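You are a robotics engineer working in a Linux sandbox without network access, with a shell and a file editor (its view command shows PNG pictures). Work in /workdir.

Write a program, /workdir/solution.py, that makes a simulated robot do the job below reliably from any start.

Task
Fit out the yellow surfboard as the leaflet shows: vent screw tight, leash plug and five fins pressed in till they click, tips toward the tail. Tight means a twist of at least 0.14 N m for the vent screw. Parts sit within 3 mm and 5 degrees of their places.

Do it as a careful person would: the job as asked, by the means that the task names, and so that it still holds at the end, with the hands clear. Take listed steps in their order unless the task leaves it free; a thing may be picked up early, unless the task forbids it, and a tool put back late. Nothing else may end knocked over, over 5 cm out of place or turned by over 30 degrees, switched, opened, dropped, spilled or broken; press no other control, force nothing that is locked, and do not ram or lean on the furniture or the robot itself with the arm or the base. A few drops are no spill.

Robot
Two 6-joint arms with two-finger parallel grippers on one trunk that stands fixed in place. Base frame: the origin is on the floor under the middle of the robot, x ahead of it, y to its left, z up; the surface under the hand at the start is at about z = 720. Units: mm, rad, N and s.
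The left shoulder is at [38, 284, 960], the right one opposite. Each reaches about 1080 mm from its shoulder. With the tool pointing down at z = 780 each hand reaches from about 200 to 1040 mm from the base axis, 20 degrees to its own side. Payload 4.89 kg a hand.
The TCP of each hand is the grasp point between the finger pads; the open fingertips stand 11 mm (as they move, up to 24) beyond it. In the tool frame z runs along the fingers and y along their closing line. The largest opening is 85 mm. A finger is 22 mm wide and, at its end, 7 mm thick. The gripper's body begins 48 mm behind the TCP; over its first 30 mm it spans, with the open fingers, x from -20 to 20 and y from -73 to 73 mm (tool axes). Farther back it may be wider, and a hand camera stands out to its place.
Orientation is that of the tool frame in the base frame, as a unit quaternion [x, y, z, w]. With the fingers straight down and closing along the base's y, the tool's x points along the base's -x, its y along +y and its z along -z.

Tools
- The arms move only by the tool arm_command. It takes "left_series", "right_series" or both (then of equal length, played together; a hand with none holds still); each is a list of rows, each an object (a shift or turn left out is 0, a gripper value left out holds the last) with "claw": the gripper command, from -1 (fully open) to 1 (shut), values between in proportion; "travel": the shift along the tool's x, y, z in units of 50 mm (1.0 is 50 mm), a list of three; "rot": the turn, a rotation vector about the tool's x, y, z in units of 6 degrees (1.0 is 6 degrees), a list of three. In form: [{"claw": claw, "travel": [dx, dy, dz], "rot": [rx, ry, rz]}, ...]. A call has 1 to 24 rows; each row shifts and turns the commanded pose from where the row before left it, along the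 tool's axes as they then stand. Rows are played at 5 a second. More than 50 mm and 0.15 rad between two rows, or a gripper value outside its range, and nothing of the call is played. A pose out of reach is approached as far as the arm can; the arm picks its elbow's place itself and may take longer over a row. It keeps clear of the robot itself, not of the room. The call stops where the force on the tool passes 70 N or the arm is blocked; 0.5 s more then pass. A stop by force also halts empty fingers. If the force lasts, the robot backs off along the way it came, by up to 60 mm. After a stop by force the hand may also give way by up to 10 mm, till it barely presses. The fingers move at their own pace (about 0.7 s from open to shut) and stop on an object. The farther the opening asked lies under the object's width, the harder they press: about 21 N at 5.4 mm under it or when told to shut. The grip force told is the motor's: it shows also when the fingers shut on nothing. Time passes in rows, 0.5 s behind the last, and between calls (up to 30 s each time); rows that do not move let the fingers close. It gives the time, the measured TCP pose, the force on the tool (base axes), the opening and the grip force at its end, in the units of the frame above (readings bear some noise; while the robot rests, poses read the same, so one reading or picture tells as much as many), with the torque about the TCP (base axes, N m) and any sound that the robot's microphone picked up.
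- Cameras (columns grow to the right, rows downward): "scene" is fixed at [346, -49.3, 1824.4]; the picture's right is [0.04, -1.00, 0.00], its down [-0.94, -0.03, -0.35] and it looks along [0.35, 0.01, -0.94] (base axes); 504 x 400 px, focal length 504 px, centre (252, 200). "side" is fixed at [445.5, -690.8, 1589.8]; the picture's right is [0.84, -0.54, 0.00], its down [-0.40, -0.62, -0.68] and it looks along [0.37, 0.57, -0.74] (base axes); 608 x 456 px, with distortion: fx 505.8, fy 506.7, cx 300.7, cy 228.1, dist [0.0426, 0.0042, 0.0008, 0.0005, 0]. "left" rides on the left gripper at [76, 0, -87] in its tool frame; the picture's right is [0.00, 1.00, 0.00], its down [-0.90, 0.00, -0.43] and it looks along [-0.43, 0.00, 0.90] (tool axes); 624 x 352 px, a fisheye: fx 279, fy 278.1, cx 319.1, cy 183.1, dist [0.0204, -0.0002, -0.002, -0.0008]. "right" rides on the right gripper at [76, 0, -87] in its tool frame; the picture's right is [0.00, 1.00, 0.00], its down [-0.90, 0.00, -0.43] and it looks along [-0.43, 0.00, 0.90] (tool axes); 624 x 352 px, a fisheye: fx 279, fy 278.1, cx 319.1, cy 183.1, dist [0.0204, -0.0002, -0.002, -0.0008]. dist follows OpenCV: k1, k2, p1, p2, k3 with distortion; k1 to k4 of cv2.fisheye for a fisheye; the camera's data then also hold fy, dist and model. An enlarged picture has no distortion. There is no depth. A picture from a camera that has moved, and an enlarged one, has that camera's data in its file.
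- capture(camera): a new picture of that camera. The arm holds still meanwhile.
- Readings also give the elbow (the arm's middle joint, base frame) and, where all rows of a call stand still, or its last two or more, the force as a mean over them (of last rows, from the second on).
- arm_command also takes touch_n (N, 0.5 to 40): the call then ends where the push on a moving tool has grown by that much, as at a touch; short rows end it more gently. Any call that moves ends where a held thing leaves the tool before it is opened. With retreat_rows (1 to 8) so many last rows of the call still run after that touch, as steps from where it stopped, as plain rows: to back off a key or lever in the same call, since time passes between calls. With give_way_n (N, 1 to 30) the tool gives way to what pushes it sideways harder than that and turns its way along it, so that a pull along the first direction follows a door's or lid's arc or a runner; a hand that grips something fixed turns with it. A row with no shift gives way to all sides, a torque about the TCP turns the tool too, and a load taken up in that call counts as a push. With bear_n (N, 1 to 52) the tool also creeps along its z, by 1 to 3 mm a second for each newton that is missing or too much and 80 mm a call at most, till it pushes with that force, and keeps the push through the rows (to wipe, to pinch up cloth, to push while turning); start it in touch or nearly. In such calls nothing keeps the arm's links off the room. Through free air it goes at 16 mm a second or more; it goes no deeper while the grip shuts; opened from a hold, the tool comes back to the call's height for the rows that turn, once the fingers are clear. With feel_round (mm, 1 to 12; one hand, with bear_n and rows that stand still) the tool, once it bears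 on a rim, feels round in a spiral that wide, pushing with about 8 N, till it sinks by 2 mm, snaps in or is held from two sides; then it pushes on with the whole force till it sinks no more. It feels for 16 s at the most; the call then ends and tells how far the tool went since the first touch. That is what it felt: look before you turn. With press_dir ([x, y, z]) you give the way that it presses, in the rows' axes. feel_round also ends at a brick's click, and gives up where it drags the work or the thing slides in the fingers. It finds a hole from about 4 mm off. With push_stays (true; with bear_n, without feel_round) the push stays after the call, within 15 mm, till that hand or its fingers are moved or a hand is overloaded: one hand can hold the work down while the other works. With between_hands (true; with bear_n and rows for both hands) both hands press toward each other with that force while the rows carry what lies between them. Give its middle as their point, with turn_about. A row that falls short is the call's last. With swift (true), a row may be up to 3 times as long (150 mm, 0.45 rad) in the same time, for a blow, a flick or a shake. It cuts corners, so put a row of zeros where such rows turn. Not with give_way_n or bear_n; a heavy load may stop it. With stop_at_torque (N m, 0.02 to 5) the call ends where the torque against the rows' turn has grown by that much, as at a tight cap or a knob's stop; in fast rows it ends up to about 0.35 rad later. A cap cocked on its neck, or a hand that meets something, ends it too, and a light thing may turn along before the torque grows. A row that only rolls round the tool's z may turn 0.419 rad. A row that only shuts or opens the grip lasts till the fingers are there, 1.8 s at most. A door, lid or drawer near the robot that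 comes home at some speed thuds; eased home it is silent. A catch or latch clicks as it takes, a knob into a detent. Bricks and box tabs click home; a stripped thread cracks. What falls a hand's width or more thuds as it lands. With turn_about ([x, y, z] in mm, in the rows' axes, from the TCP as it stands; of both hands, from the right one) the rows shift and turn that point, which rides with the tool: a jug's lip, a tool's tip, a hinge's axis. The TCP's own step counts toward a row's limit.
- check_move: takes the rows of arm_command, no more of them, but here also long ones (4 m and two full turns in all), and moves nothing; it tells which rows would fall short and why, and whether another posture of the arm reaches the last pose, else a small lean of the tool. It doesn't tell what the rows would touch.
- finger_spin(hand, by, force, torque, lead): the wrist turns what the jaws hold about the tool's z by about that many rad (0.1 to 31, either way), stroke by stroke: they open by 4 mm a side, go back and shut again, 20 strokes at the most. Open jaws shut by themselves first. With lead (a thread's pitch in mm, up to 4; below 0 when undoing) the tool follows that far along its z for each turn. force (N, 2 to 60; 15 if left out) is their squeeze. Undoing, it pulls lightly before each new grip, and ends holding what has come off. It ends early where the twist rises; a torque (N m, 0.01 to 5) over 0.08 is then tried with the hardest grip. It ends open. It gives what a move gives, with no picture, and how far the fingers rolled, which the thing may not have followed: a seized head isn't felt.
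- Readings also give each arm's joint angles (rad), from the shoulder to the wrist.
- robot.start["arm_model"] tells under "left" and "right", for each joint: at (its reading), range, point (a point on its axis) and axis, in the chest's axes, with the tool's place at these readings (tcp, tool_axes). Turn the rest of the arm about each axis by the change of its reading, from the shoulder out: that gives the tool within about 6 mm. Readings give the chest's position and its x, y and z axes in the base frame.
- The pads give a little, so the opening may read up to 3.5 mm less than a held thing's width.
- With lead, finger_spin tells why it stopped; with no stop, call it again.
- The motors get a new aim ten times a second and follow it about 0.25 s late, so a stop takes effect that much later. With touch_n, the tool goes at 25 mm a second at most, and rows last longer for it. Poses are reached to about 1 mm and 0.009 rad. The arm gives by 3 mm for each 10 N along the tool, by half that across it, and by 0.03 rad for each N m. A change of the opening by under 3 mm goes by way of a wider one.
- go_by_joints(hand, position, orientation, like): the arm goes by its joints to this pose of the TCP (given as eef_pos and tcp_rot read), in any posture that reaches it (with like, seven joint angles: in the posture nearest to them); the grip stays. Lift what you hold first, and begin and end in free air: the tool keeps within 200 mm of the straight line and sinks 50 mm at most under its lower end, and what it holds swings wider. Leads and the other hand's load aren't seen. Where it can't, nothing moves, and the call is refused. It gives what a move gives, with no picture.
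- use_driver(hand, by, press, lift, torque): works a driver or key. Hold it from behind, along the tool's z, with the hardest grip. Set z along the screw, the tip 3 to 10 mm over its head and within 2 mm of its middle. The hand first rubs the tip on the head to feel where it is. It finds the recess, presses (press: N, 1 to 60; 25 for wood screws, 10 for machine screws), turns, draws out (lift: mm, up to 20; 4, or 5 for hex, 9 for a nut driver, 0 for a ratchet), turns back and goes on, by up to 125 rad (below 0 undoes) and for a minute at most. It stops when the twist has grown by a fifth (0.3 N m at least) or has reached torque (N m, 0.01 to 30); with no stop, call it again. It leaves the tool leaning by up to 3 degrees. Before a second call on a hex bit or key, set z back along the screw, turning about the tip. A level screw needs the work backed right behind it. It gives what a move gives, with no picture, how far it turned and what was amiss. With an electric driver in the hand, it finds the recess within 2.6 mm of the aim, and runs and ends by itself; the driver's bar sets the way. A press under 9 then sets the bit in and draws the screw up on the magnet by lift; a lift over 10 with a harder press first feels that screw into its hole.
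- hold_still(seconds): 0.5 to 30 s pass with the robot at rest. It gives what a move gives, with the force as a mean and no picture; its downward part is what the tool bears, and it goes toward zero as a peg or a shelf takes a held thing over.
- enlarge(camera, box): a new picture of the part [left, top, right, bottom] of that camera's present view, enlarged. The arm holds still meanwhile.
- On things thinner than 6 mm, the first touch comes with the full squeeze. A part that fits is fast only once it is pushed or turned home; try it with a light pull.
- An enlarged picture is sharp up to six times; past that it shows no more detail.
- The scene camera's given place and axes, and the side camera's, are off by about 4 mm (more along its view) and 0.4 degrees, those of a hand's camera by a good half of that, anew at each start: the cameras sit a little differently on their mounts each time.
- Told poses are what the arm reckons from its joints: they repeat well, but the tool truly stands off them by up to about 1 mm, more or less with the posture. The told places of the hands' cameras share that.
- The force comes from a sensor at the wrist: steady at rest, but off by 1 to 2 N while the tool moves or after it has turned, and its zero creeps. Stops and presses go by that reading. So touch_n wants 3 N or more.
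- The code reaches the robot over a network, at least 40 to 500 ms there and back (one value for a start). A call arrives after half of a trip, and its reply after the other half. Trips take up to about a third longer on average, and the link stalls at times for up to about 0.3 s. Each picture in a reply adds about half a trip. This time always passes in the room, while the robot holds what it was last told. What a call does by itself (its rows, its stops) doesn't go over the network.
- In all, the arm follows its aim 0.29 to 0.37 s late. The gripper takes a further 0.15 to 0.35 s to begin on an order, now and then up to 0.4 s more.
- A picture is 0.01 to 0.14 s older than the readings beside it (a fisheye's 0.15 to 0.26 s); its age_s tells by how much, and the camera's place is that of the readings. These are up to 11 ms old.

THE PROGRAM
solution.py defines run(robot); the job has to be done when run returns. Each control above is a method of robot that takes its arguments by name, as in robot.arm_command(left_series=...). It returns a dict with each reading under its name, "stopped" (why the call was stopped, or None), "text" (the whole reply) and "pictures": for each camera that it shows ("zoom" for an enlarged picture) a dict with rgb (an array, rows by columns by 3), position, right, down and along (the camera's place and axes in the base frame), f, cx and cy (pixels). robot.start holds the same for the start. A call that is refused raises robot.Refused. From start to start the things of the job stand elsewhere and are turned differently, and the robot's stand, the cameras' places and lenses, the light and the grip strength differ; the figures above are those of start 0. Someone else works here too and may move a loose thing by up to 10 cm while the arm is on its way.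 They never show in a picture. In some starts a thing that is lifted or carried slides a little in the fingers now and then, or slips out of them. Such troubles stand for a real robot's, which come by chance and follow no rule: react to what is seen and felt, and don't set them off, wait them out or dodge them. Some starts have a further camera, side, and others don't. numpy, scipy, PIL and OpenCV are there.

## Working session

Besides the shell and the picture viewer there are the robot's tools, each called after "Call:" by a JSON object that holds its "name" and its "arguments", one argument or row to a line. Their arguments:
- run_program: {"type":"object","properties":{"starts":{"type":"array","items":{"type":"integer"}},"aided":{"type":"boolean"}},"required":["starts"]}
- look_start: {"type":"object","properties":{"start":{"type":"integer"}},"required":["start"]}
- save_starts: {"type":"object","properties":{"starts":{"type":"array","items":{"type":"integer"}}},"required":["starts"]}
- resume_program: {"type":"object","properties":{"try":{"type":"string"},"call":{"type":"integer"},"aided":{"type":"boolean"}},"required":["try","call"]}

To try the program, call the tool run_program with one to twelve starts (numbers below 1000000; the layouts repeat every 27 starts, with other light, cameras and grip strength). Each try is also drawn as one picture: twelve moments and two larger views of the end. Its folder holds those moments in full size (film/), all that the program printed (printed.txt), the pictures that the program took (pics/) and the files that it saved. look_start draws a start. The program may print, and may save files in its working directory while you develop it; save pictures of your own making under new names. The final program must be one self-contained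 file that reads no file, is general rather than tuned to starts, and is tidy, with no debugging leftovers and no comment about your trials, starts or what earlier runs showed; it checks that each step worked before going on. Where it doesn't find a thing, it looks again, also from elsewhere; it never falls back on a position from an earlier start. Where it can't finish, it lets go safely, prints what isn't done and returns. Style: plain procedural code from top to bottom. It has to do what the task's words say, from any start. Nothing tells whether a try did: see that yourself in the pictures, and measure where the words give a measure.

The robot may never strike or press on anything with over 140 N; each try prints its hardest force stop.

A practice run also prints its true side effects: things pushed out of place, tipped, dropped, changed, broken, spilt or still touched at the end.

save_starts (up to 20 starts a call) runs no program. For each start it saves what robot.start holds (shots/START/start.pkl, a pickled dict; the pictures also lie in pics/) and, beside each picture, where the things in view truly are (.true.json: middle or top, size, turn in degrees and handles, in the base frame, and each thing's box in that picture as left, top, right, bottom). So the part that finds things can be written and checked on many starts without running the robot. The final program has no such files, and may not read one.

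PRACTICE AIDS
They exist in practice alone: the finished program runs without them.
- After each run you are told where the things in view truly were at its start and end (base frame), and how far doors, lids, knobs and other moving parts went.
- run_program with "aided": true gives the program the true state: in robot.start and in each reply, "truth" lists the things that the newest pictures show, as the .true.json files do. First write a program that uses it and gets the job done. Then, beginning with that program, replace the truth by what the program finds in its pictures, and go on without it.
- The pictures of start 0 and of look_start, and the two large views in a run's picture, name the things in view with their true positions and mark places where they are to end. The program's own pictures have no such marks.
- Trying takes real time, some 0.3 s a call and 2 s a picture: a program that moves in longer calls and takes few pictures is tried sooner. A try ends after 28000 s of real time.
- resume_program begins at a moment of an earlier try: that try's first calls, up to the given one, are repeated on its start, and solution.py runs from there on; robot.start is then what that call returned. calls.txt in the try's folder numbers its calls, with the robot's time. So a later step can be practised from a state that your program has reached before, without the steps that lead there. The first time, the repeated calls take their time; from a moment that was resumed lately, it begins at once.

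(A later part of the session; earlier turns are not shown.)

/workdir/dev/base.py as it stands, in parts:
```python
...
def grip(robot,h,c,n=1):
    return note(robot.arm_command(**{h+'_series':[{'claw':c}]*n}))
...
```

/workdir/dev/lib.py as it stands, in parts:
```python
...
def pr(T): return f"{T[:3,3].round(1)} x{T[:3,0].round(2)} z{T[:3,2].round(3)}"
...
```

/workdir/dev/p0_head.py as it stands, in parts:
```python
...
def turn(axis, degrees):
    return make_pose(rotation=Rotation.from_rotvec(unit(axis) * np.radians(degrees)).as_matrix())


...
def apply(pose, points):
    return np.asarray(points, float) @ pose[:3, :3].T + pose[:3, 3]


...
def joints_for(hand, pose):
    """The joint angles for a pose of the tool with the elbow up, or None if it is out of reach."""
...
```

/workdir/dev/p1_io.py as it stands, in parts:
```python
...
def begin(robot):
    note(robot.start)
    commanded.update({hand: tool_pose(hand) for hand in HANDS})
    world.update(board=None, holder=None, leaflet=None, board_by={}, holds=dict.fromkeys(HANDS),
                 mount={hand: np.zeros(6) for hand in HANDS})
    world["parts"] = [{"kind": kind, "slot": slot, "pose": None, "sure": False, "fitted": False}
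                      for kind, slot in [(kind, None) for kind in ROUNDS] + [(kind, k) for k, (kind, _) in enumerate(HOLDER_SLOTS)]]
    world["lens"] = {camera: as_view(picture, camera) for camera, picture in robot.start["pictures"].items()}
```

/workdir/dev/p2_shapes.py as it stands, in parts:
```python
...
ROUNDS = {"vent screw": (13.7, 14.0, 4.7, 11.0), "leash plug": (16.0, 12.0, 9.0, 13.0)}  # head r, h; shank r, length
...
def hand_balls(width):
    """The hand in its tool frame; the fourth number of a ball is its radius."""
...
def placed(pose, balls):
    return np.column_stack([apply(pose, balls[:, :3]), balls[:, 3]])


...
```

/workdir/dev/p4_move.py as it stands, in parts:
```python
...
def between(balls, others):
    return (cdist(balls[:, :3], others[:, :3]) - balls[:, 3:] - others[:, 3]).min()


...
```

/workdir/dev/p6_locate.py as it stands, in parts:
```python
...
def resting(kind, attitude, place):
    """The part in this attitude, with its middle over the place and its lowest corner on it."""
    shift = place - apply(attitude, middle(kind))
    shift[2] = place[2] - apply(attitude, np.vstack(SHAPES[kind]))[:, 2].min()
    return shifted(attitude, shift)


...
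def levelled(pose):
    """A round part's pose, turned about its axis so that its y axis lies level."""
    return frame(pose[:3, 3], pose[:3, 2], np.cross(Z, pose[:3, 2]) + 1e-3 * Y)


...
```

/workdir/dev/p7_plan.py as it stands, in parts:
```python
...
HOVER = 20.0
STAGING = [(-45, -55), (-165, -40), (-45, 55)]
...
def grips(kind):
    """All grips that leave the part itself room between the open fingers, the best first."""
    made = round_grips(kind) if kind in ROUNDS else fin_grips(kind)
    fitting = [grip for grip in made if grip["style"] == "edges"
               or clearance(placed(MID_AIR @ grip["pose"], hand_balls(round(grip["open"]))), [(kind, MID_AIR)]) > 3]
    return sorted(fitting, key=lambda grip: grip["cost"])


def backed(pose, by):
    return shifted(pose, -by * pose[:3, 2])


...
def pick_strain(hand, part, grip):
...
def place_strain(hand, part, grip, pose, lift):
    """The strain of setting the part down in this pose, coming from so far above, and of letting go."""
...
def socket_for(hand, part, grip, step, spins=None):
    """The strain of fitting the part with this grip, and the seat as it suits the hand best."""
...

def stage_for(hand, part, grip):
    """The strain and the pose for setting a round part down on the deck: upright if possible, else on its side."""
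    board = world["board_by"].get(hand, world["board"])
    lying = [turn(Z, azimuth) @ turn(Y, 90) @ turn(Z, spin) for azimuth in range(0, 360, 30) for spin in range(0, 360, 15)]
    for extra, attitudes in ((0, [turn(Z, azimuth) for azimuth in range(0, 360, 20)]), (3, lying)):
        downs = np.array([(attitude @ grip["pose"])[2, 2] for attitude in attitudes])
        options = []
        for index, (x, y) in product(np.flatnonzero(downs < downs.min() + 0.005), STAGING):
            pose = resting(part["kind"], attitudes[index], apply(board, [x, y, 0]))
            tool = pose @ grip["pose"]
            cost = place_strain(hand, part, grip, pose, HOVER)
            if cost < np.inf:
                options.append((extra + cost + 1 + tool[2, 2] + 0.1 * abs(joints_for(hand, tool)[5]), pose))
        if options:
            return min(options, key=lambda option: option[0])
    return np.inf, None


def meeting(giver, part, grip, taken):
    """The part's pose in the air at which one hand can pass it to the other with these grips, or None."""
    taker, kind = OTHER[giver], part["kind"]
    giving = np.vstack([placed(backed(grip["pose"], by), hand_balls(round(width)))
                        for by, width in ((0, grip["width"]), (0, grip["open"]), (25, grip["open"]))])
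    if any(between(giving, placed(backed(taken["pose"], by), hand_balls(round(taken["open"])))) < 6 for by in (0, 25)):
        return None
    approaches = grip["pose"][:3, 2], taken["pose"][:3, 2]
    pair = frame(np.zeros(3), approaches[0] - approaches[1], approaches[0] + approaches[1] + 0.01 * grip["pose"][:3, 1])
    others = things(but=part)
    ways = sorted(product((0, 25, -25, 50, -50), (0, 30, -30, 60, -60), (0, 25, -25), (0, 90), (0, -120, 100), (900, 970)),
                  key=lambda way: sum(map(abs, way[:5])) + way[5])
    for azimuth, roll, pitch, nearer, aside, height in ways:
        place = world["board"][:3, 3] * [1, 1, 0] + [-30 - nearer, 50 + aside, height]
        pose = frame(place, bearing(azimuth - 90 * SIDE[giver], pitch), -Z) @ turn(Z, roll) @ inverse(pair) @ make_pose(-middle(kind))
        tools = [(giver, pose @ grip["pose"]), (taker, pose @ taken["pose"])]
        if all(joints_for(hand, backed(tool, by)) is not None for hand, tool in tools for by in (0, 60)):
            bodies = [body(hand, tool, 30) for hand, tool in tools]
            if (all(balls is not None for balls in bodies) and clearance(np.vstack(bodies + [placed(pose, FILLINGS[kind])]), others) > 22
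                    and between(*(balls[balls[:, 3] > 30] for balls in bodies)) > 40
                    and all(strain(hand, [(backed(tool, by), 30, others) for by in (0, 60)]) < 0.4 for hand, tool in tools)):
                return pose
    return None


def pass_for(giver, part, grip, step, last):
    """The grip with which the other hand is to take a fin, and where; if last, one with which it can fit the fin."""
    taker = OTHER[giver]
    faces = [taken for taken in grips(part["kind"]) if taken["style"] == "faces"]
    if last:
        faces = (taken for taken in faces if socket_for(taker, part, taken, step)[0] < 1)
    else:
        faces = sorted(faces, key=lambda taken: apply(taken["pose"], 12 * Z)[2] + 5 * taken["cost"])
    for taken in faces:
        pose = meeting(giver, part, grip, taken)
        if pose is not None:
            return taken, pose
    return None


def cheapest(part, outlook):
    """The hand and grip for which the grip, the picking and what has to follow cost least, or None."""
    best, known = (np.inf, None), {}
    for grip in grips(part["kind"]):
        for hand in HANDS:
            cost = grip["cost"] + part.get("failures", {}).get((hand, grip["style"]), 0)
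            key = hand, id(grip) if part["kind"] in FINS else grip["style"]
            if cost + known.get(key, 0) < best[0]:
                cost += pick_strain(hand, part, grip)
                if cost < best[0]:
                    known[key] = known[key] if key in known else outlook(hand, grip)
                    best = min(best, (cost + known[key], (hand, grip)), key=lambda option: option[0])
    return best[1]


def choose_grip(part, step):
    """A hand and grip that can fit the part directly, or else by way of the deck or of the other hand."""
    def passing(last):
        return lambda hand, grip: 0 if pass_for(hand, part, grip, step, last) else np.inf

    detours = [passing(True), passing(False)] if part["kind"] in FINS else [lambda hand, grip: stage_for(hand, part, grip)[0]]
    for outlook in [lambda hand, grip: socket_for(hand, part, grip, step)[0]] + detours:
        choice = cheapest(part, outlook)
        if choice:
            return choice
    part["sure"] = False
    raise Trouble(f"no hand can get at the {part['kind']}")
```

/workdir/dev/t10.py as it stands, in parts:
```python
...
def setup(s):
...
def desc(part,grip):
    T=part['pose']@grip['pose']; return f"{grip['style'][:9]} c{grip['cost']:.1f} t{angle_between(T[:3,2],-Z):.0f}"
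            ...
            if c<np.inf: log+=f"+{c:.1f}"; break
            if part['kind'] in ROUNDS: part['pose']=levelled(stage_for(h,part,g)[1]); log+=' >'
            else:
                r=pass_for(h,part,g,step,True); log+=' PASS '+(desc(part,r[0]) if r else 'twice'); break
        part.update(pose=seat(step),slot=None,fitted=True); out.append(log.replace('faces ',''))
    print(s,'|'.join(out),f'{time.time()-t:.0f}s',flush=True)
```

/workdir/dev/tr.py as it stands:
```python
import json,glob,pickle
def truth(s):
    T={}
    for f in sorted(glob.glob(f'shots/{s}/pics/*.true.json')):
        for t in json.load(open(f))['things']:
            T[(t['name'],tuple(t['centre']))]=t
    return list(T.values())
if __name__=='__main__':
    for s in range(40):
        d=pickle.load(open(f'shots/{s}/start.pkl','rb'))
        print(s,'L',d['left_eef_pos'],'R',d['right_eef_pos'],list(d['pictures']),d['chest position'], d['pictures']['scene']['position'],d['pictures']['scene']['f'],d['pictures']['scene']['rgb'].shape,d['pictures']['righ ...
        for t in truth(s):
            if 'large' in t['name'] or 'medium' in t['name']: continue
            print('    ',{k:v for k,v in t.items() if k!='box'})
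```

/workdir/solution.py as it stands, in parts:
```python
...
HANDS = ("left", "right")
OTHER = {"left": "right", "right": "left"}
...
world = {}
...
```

View /workdir/start0/pics/000_scene.png

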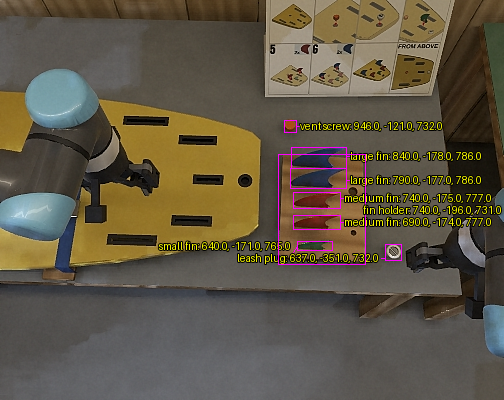

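```bash
cd /workdir && cat > dev/t11.py <<'E'
exec(open('/workdir/dev/t10.py').read().split("if __name__")[0])
for s in (9,10,15):
    setup(s); part=world['parts'][0]
    print(s,pr(part['pose']), pr(world['board']), pr(world['holder']), pr(world['leaflet']))
    from collections import Counter
    for h in HANDS:
        C=Counter(); seen={}
        for g in grips('vent screw'):
            c=pick_strain(h,part,g)
            if c<np.inf:
                C[g['style']]+=1; seen.setdefault(g['style'],g)
        print(h,{k:(v,round(stage_for(h,part,seen[k])[0],1)) for k,v in C.items()})
print(Counter(g['style'] for g in grips('vent screw')))
print(Counter(g['style'] for g in grips('leash plug')))
E
time python3 dev/t11.py; python3 - <<'E'
import sys; sys.path.insert(0,'/workdir/dev')
import os; os.chdir('/workdir')
from tr import truth
for s in range(27):
    T={t['name']:t for t in truth(s)}
    print(s,[(k[:5],T[k]['centre'],T[k].get('tilt'),T[k].get('yaw')) for k in ('vent screw','leash plug','fin holder') if k in T])
E
```

```text
9 [ 617. -199.  734.] x[-1.  0. -0.] z[ 0.  0. -1.] [830. -18. 782.] x[ 0. -1.  0.] z[0. 0. 1.] [ 809. -190.  742.] x[ 0.36 -0.93  0.  ] z[0. 0. 1.] [1080. -120.  720.] x[ 0.99 -0.1   0.  ] z[0. 0. 1.]
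left {'lean 180 1 4': (22, inf), 'lean 180 -1 4': (22, inf)}
right {'lean 180 1 4': (22, inf), 'lean 180 -1 4': (22, inf)}
10 [ 620. -318.  734.] x[-1.  0. -0.] z[ 0.  0. -1.] [730.  32. 782.] x[ 0. -1.  0.] z[0. 0. 1.] [ 757. -195.  742.] x[-0.28 -0.96  0.  ] z[0. 0. 1.] [ 950. -130.  720.] x[1. 0. 0.] z[0. 0. 1.]
left {}
right {'lean 180 1 4': (22, inf), 'lean 180 -1 4': (22, inf)}
15 [ 938. -170.  734.] x[-1.  0. -0.] z[ 0.  0. -1.] [730.  82. 782.] x[ 0. -1.  0.] z[0. 0. 1.] [757. -75. 742.] x[-0.07 -1.    0.  ] z[0. 0. 1.] [970. -70. 720.] x[0.99 0.16 0.  ] z[0. 0. 1.]
left {}
right {'lean 180 1 4': (18, inf), 'lean 180 -1 4': (18, inf)}
Counter({'axial': 48, 'lean 180 1 7': 24, 'lean 180 -1 7': 24, 'lean 15 1 7': 24, 'lean 15 -1 7': 24, 'lean 180 1 4': 24, 'lean 180 -1 4': 24, 'lean 30 1 7': 24, 'lean 30 -1 7': 24, 'lean 150 1 7': 24, 'lean 150 -1 7': 24, 'lean 15 1 4': 24, 'lean 15 -1 4': 24, 'lean 45 1 7': 24, 'lean 45 -1 7': 24, 'lean 135 1 7': 24, 'lean 135 -1 7': 24, 'lean 60 1 7': 24, 'lean 60 -1 7': 24, 'lean 120 1 7': 24, 'lean 120 -1 7': 24, 'lean 30 1 4': 24, 'lean 30 -1 4': 24, 'lean 150 1 4': 24, 'lean 150 -1 4': 24, 'lean 75 1 7': 24, 'lean 75 -1 7': 24, 'lean 90 1 7': 24, 'lean 90 -1 7': 24, 'lean 45 1 4': 24, 'lean 45 -1 4': 24, 'lean 135 1 4': 24, 'lean 135 -1 4': 24, 'lean 60 1 4': 24, 'lean 60 -1 4': 24, 'lean 120 1 4': 24, 'lean 120 -1 4': 24, 'lean 75 1 4': 24, 'lean 75 -1 4': 24, 'lean 90 1 4': 24, 'lean 90 -1 4': 24, 'ends 1': 24, 'ends -1': 24})
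Counter({'axial': 48, 'lean 180 1 7': 24, 'lean 180 -1 7': 24, 'lean 15 1 7': 24, 'lean 15 -1 7': 24, 'lean 180 1 4': 24, 'lean 180 -1 4': 24, 'lean 30 1 7': 24, 'lean 30 -1 7': 24, 'lean 150 1 7': 24, 'lean 150 -1 7': 24, 'lean 15 1 4': 24, 'lean 15 -1 4': 24, 'lean 45 1 7': 24, 'lean 45 -1 7': 24, 'lean 135 1 7': 24, 'lean 135 -1 7': 24, 'lean 60 1 7': 24, 'lean 60 -1 7': 24, 'lean 120 1 7': 24, 'lean 120 -1 7': 24, 'lean 30 1 4': 24, 'lean 30 -1 4': 24, 'lean 150 1 4': 24, 'lean 150 -1 4': 24, 'lean 75 1 7': 24, 'lean 75 -1 7': 24, 'lean 90 1 7': 24, 'lean 90 -1 7': 24, 'lean 45 1 4': 24, 'lean 45 -1 4': 24, 'lean 135 1 4': 24, 'lean 135 -1 4': 24, 'lean 60 1 4': 24, 'lean 60 -1 4': 24, 'lean 120 1 4': 24, 'lean 120 -1 4': 24, 'lean 75 1 4': 24, 'lean 75 -1 4': 24, 'lean 90 1 4': 24, 'lean 90 -1 4': 24, 'ends 1': 24, 'ends -1': 24})
0 [('vent ', [946.0, -121.0, 732.0], 0, 180.0), ('leash', [637.0, -351.0, 732.0], 0, -138.0), ('fin h', [740.0, -196.0, 731.0], 0, -92.0)]
1 [('vent ', [934.0, -127.0, 732.0], 0, -52.0), ('leash', [617.0, 48.0, 732.0], 0, -71.0), ('fin h', [723.0, -114.0, 731.0], 0, -95.0)]
2 [('vent ', [888.0, -135.0, 732.0], 0, -132.0), ('leash', [617.0, 55.0, 732.0], 0, -109.0), ('fin h', [714.0, -171.0, 731.0], 0, -97.0)]
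3 [('vent ', [889.0, -260.0, 732.0], 0, 68.0), ('leash', [599.0, -8.0, 732.0], 0, -52.0), ('fin h', [786.0, -76.0, 731.0], 0, -92.0)]
4 [('vent ', [689.0, -313.0, 732.0], 0, -39.0), ('leash', [633.0, -224.0, 732.0], 0, 35.0), ('fin h', [849.0, -108.0, 731.0], 0, -95.0)]
5 [('vent ', [627.0, 68.0, 732.0], 0, 122.0), ('leash', [636.0, -203.0, 732.0], 0, 81.0)]
6 [('vent ', [551.0, -241.0, 732.0], 0, -28.0), ('leash', [651.0, -129.0, 732.0], 0, 84.0)]
7 [('vent ', [674.0, -168.0, 732.0], 0, -153.0), ('leash', [803.0, -295.0, 732.0], 0, -16.0), ('fin h', [828.0, -146.0, 731.0], 0, -90.0)]
8 [('vent ', [950.0, -175.0, 732.0], 0, 70.0), ('leash', [681.0, -333.0, 732.0], 0, 122.0)]
9 [('vent ', [617.0, -199.0, 732.0], 180, -180.0), ('leash', [1023.0, -187.0, 732.0], 0, 176.0), ('fin h', [809.0, -190.0, 731.0], 0, -69.0)]
10 [('vent ', [620.0, -318.0, 732.0], 180, 158.0), ('leash', [884.0, 15.0, 732.0], 0, -27.0), ('fin h', [757.0, -195.0, 731.0], 0, -106.0)]
11 [('vent ', [970.0, -120.0, 732.0], 0, -52.0), ('leash', [655.0, -345.0, 732.0], 0, 42.0), ('fin h', [756.0, -137.0, 731.0], 0, -74.0)]
12 [('vent ', [768.0, -121.0, 732.0], 0, 70.0), ('leash', [915.0, -254.0, 732.0], 0, 87.0), ('fin h', [743.0, -287.0, 731.0], 0, -75.0)]
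13 [('vent ', [613.0, -55.0, 732.0], 0, -164.0), ('leash', [946.0, -76.0, 732.0], 0, 111.0), ('fin h', [794.0, -234.0, 731.0], 0, -87.0)]
14 [('vent ', [764.0, -272.0, 732.0], 0, 166.0), ('leash', [882.0, -143.0, 732.0], 0, -10.0), ('fin h', [706.0, -115.0, 731.0], 0, -85.0)]
15 [('vent ', [938.0, -170.0, 732.0], 180, 158.0), ('leash', [744.0, -244.0, 732.0], 0, 61.0), ('fin h', [757.0, -75.0, 731.0], 0, -94.0)]
16 [('vent ', [884.0, 41.0, 732.0], 0, -163.0), ('leash', [618.0, -7.0, 732.0], 0, 75.0), ('fin h', [796.0, -137.0, 731.0], 0, -103.0)]
17 [('vent ', [851.0, -284.0, 732.0], 0, 175.0), ('leash', [705.0, -276.0, 732.0], 0, 86.0), ('fin h', [726.0, -124.0, 731.0], 0, -93.0)]
18 [('vent ', [609.0, -133.0, 732.0], 0, 142.0), ('leash', [590.0, 32.0, 732.0], 0, -9.0), ('fin h', [862.0, -140.0, 731.0], 0, -110.0)]
19 [('vent ', [601.0, -219.0, 732.0], 0, 126.0), ('leash', [775.0, -72.0, 732.0], 0, 8.0), ('fin h', [770.0, -200.0, 731.0], 0, -90.0)]
20 [('vent ', [655.0, -49.0, 732.0], 0, 129.0), ('leash', [833.0, -82.0, 736.0], 90, -14.0), ('fin h', [820.0, -200.0, 731.0], 0, -90.0)]
21 [('vent ', [704.0, -311.0, 732.0], 0, -123.0), ('leash', [633.0, -84.0, 732.0], 0, -117.0), ('fin h', [868.0, -265.0, 731.0], 0, -89.0)]
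22 [('vent ', [693.0, -216.0, 732.0], 0, 126.0), ('leash', [622.0, 51.0, 732.0], 0, -136.0)]
23 [('vent ', [892.0, -104.0, 732.0], 0, 173.0), ('leash', [598.0, -255.0, 732.0], 0, -100.0), ('fin h', [709.0, -27.0, 731.0], 0, -98.0)]
24 [('vent ', [723.0, -201.0, 732.0], 0, 79.0), ('leash', [885.0, 22.0, 732.0], 0, 160.0), ('fin h', [711.0, -42.0, 731.0], 0, -83.0)]
25 [('vent ', [589.0, -82.0, 732.0], 0, -25.0), ('leash', [745.0, 23.0, 733.0], 60, 16.0), ('fin h', [764.0, -128.0, 731.0], 0, -101.0)]
26 [('vent ', [877.0, -38.0, 732.0], 0, 168.0), ('leash', [718.0, -268.0, 732.0], 0, -177.0), ('fin h', [709.0, -94.0, 731.0], 0, -91.0)]
real	0m7.936s
user	0m7.712s
sys	0m0.315s
```

```bash
cd /workdir && python3 - <<'E'
import re
p='dev/p7_plan.py'; s=open(p).read()
a=s.index('def stage_for'); b=s.index('def meeting')
s=s[:a]+'''def stage_for(hand, part, grip):
    """The strain and the pose for standing a round part upright on the deck."""
    options = []
    for azimuth, (x, y) in product(range(0, 360, 20), STAGING if part["kind"] in ROUNDS else []):
        pose = resting(part["kind"], turn(Z, azimuth), apply(world["board_by"].get(hand, world["board"]), [x, y, 0]))
        cost, tool = place_strain(hand, part, grip, pose, HOVER), pose @ grip["pose"]
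        if cost < np.inf:
            options.append((cost + 1 + tool[2, 2] + 0.1 * abs(joints_for(hand, tool)[5]), pose))
    return min(options, key=lambda option: option[0], default=(np.inf, None))


'''+s[b:]
s=s.replace("(0, 30, -30, 60, -60), (0, 25, -25)","(0, 30, -30, 60, -60, 120, -120, 180), (0, 25, -25)")
a=s.index('def pass_for'); b=s.index('def cheapest')
s=s[:a]+'''def pass_for(giver, part, grip, step, last):
    """The grip with which the other hand is to take the part, and where; if last, one with which it can fit the part."""
    taker = OTHER[giver]
    firm = [taken for taken in grips(part["kind"]) if taken["style"] in ("faces", "axial")]
    if not last:
        firm.sort(key=lambda taken: apply(taken["pose"], 12 * Z)[2] + 5 * taken["cost"])
    for taken in firm:
        if fingers_clear(grip, taken) and (not last or socket_for(taker, part, taken, step)[0] < 1):
            pose = meeting(giver, part, grip, taken)
            if pose is not None:
                return taken, pose
    return None


'''+s[b:]
a=s.index('def meeting'); b=s.index('    approaches = grip')
s=s[:a]+'''def fingers_clear(grip, taken):
    """Whether two hands can come and go with these grips on one part."""
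    giving = np.vstack([placed(backed(grip["pose"], by), hand_balls(round(width)))
                        for by, width in ((0, grip["width"]), (0, grip["open"]), (25, grip["open"]))])
    return all(between(giving, placed(backed(taken["pose"], by), hand_balls(round(taken["open"])))) > 6 for by in (0, 25))


def meeting(giver, part, grip, taken):
    """The part's pose in the air at which one hand can pass it to the other with these grips, or None."""
    taker, kind = OTHER[giver], part["kind"]
'''+s[b:]
a=s.index('    detours = ['); b=s.index('        choice = cheapest')
s=s[:a]+'''    for outlook in (lambda hand, grip: socket_for(hand, part, grip, step)[0],
                    lambda hand, grip: stage_for(hand, part, grip)[0], passing(True), passing(False)):
'''+s[b:]
s=s.replace('part.get("failures", {}).get(','part["failures"].get(')
open(p,'w').write(s)

p='dev/p1_io.py'; s=open(p).read()
s=s.replace('"sure": False, "fitted": False}','"sure": False, "fitted": False, "failures": {}}')
open(p,'w').write(s)

p='dev/t10.py'; s=open(p).read()
a=s.index("            if part['kind'] in ROUNDS: part"); b=s.index("        part.update(pose=seat")
s=s[:a]+'''            c,S=stage_for(h,part,g)
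            if c<np.inf: part['pose']=levelled(S); log+=' >'
            else:
                r=pass_for(h,part,g,step,True); log+=' PASS '+(desc(part,r[0])+' at '+pr(r[1]) if r else 'twice'); break
'''+s[b:]
open(p,'w').write(s)
E
(time python3 dev/t10.py 9 10 15 20 25 0 1 2 3 4 5 6 7 8) > /tmp/a.txt 2>&1 & (time python3 dev/t10.py 11 12 13 14 16 17 18 19 21 22 23 24 26) > /tmp/b.txt 2>&1; wait; cat /tmp/a.txt /tmp/b.txt
```

```text
[1717, 1267, 1093, 1056, 1056] 4.050748109817505
9  R:lean 180  c1.2 t0+0.6 PASS axial c0.1 t180 at [708.7 129.3 970. ] x[ 0.91 -0.42  0.  ] z[0.42 0.91 0.  ]| R:lean 30 - c1.2 t30+0.0 > L:axial c0.1 t0+0.0+0.0| L:c1.3 t30+0.0+0.0| L:c1.0 t30+0.0+0.0| L:c1.1 t15+0.1+0.0| R:c1.2 t15+0.0 PASS c2.4 t45 at [799.8  39.9 870.4] x[-0.   -0.97 -0.26] z[ 0.01 -0.26  0.97]| R:c0.6 t0+0.0+0.2 37s
10  R:lean 180  c1.2 t0+0.6 PASS axial c0.1 t180 at [698.7  79.3 970. ] x[ 0.91 -0.42  0.  ] z[0.42 0.91 0.  ]| R:lean 15 1 c1.1 t15+0.7 > R:axial c0.1 t0+0.0+0.0| L:c1.3 t30+0.0+0.0| L:c0.9 t15+0.0+0.0| L:c1.1 t15+0.1+0.0| L:c1.1 t45+0.4+0.0| R:c0.6 t0+0.0+0.0 8s
15  R:lean 180  c1.2 t0+1.0 PASS axial c0.1 t180 at [698.7 129.3 970. ] x[ 0.91 -0.42  0.  ] z[0.42 0.91 0.  ]| R:axial c0.1 t0+0.0+0.0| L:c1.3 t30+0.0+0.0| L:c0.9 t15+0.0+0.0| L:c1.1 t15+0.1+0.0| L:c0.8 t15+0.0+0.0| L:c0.7 t30+0.0+0.0 4s
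20  L:axial c0.1 t0+0.0+0.0| R:lean 120  c1.6 t33+0.6 PASS axial c0.1 t90 at [801.1  29.6 898.5] x[-0.45  0.32 -0.83] z[-0.36  0.79  0.5 ]| L:c1.3 t30+0.0+0.0| L:c1.0 t30+0.0+0.0| R:c1.3 t0+0.0+0.0| L:c1.1 t45+0.6+0.9| R:c0.6 t0+0.1+0.2 5s
25  L:axial c0.1 t0+0.0+0.0| L:lean 60 - c1.4 t13+0.1 > R:axial c0.1 t0+0.0+0.0| L:c1.3 t30+0.0+0.0| L:c0.9 t15+0.0+0.0| L:c1.1 t15+0.1+0.0| L:c0.9 t30+0.0+0.0| R:c0.9 t15+0.0+0.0 5s
0  R:lean 15 - c1.1 t15+0.0 > L:axial c0.1 t0+0.0+0.0| R:axial c0.1 t0+0.0+0.0| L:c1.3 t30+0.0+0.0| L:c0.9 t15+0.0+0.0| L:c1.1 t15+0.1+0.0| L:c0.9 t30+0.0+0.0| R:c0.6 t0+0.0+0.0 3s
1  R:lean 15 - c1.1 t15+0.0 > L:axial c0.1 t0+0.0+0.0| R:axial c0.1 t0+0.0+0.0| L:c1.3 t30+0.0+0.0| L:c0.9 t15+0.0+0.0| L:c1.1 t15+0.1+0.0| L:c0.8 t15+0.0+0.0| L:c0.7 t15+0.0+0.0 3s
2  R:axial c0.1 t0+0.0 > L:axial c0.1 t0+0.0+0.0| L:axial c0.1 t0+0.0+0.0| L:c1.3 t30+0.0+0.0| L:c0.9 t15+0.0+0.0| L:c1.1 t15+0.1+0.0| L:c0.8 t15+0.0+0.0| L:c0.7 t30+0.0+0.0 3s
3  R:axial c0.1 t0+0.0 > L:axial c0.1 t0+0.0+0.0| R:axial c0.1 t0+0.0+0.0| L:c1.3 t30+0.0+0.0| L:c0.9 t15+0.0+0.0| L:c1.1 t15+0.1+0.0| L:c0.8 t15+0.0+0.0| L:c0.7 t30+0.2+0.0 3s
4  R:axial c0.1 t0+0.0 > L:axial c0.1 t0+0.0+0.0| R:axial c0.1 t0+0.0+0.0| L:c1.3 t30+0.0+0.0| L:c0.9 t15+0.0+0.0| R:c1.3 t0+0.0+0.0| L:c1.1 t45+0.8+0.0| R:c1.3 t30+0.3+0.0 3s
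5  L:axial c0.1 t0+0.0+0.0| R:axial c0.1 t0+0.0+0.0| L:c1.3 t30+0.0+0.0| L:c0.9 t15+0.0+0.0| L:c1.1 t15+0.1+0.0| L:c0.8 t15+0.0+0.0| L:c0.7 t30+0.0+0.0 3s
6  L:axial c0.1 t0+0.0+0.0| R:axial c0.1 t0+0.0+0.0| L:c1.3 t30+0.0+0.0| L:c0.9 t15+0.0+0.0| R:c1.3 t0+0.0+0.0| R:c0.9 t0+0.0 PASS c2.9 t45 at [700.2 143.7 871.7] x[-0.    0.92  0.38] z[-0.01 -0.38  0.92]| R:c0.9 t15+0.0+0.0 8s
7  L:axial c0.1 t0+0.0+0.0| R:axial c0.1 t0+0.0+0.1| L:c1.3 t30+0.0+0.0| L:c0.9 t15+0.0+0.0| R:c1.3 t0+0.0+0.0| R:c3.4 t45+0.0 PASS c2.6 t45 at [799.8  82.  869.4] x[-0. -1.  0.] z[0.01 0.   1.  ]| R:c0.9 t15+0.2+0.0 127s
8  R:lean 15 - c1.1 t15+0.0 > L:axial c0.1 t0+0.0+0.0| R:axial c0.1 t0+0.0+0.0| L:c1.3 t30+0.0+0.0| L:c0.9 t15+0.0+0.0| L:c1.1 t15+0.1+0.0| L:c0.8 t15+0.0+0.0| L:c0.7 t15+0.0+0.0 3s

real	3m40.255s
user	3m32.465s
sys	0m6.906s
[1717, 1267, 1093, 1056, 1056] 3.9361274242401123
11  R:lean 15 - c1.1 t15+0.0 > L:axial c0.1 t0+0.0+0.0| R:axial c0.1 t0+0.0+0.0| L:c1.3 t30+0.0+0.0| L:c0.9 t15+0.0+0.0| L:c1.1 t15+0.1+0.0| L:c0.8 t15+0.0+0.0| L:c0.7 t15+0.0+0.0 4s
12  L:axial c0.1 t0+0.6+0.0| R:axial c0.1 t0+0.0+0.0| L:c1.3 t30+0.0+0.0| L:c0.9 t15+0.0+0.0| R:c1.1 t15+0.1+0.0| L:c0.9 t30+0.0+0.0| R:c0.6 t0+0.0+0.0 2s
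13  L:axial c0.1 t0+0.0+0.0| R:lean 15 - c1.1 t15+0.0 > L:axial c0.1 t0+0.0+0.0| L:c1.3 t30+0.0+0.0| L:c0.9 t15+0.0+0.0| R:c1.1 t15+0.1+0.0| L:c1.1 t45+0.0+0.0| R:c0.6 t0+0.0+0.0 4s
14  R:axial c0.1 t0+0.0 > L:axial c0.1 t0+0.0+0.0| R:axial c0.1 t0+0.0+0.0| L:c1.3 t30+0.0+0.0| L:c0.9 t15+0.0+0.0| L:c1.1 t15+0.1+0.0| L:c0.8 t15+0.0+0.0| L:c0.7 t15+0.0+0.0 3s
16  L:axial c0.1 t0+0.4+0.0| R:axial c0.1 t0+0.0+0.0| L:c1.3 t30+0.0+0.0| L:c0.9 t15+0.0+0.0| L:c1.1 t15+0.1+0.0| L:c1.1 t45+0.4+0.0| R:c0.9 t15+0.0+0.0 3s
17  R:axial c0.1 t0+0.0 > L:axial c0.1 t0+0.0+0.0| R:axial c0.1 t0+0.0+0.0| L:c1.3 t30+0.0+0.0| L:c0.9 t15+0.0+0.0| L:c1.1 t15+0.1+0.0| L:c0.8 t15+0.0+0.0| L:c0.7 t30+0.0+0.0 3s
18  L:axial c0.1 t0+0.0+0.0| R:axial c0.1 t0+0.0+0.0| L:c1.3 t30+0.0+0.0| L:c1.1 t45+0.0+0.0| R:c1.3 t0+0.0+0.0| R:c1.2 t15+0.0 PASS c1.6 t45 at [749.8  89.9 870.4] x[-0.   -0.97 -0.26] z[ 0.01 -0.26  0.97]| R:c1.3 t30+0.0+0.0 6s
19  L:axial c0.1 t0+0.0+0.0| L:axial c0.1 t0+0.3+0.0| L:c1.3 t30+0.0+0.0| L:c0.9 t15+0.0+0.0| L:c1.1 t15+0.1+0.0| L:c0.9 t30+0.0+0.0| R:c0.6 t0+0.0+0.0 2s
21  R:axial c0.1 t0+0.0 > L:axial c0.1 t0+0.0+0.0| R:axial c0.1 t0+0.0+0.0| L:c1.3 t30+0.0+0.0| L:c1.1 t45+0.2+0.0| R:c1.1 t15+0.1+0.0| R:c0.9 t0+0.0 PASS c2.2 t45 at [750.2  -6.3 871.7] x[ 0.   -0.92 -0.38] z[-0.01 -0.38  0.92]| R:c1.3 t30+0.8+0.0 11s
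22  L:axial c0.1 t0+0.1+0.0| L:axial c0.1 t0+0.0+0.0| L:c1.3 t30+0.0+0.0| L:c0.9 t15+0.0+0.0| L:c1.1 t15+0.1+0.0| L:c0.8 t15+0.0+0.0| L:c0.7 t30+0.0+0.0 3s
23  R:axial c0.1 t0+0.0 > L:axial c0.1 t0+0.0+0.0| R:axial c0.1 t0+0.0+0.0| L:c1.3 t30+0.0+0.0| L:c0.9 t15+0.0+0.0| L:c1.1 t15+0.1+0.0| L:c0.8 t15+0.0+0.0| L:c0.6 t0+0.0+0.0 4s
24  L:axial c0.1 t0+0.5+0.0| L:axial c0.1 t0+0.9+0.0| L:c1.3 t30+0.0+0.0| L:c0.9 t15+0.0+0.0| L:c1.1 t15+0.1+0.0| L:c0.8 t15+0.0+0.0| L:c0.6 t0+0.0+0.0 3s
26  R:axial c0.1 t0+0.2 > L:axial c0.1 t0+0.0+0.0| R:axial c0.1 t0+0.0+0.0| L:c1.3 t30+0.0+0.0| L:c0.9 t15+0.0+0.0| L:c1.1 t15+0.1+0.0| L:c0.8 t15+0.0+0.0| L:c0.7 t15+0.0+0.0 4s

real	0m57.751s
user	0m56.858s
sys	0m0.537s
```

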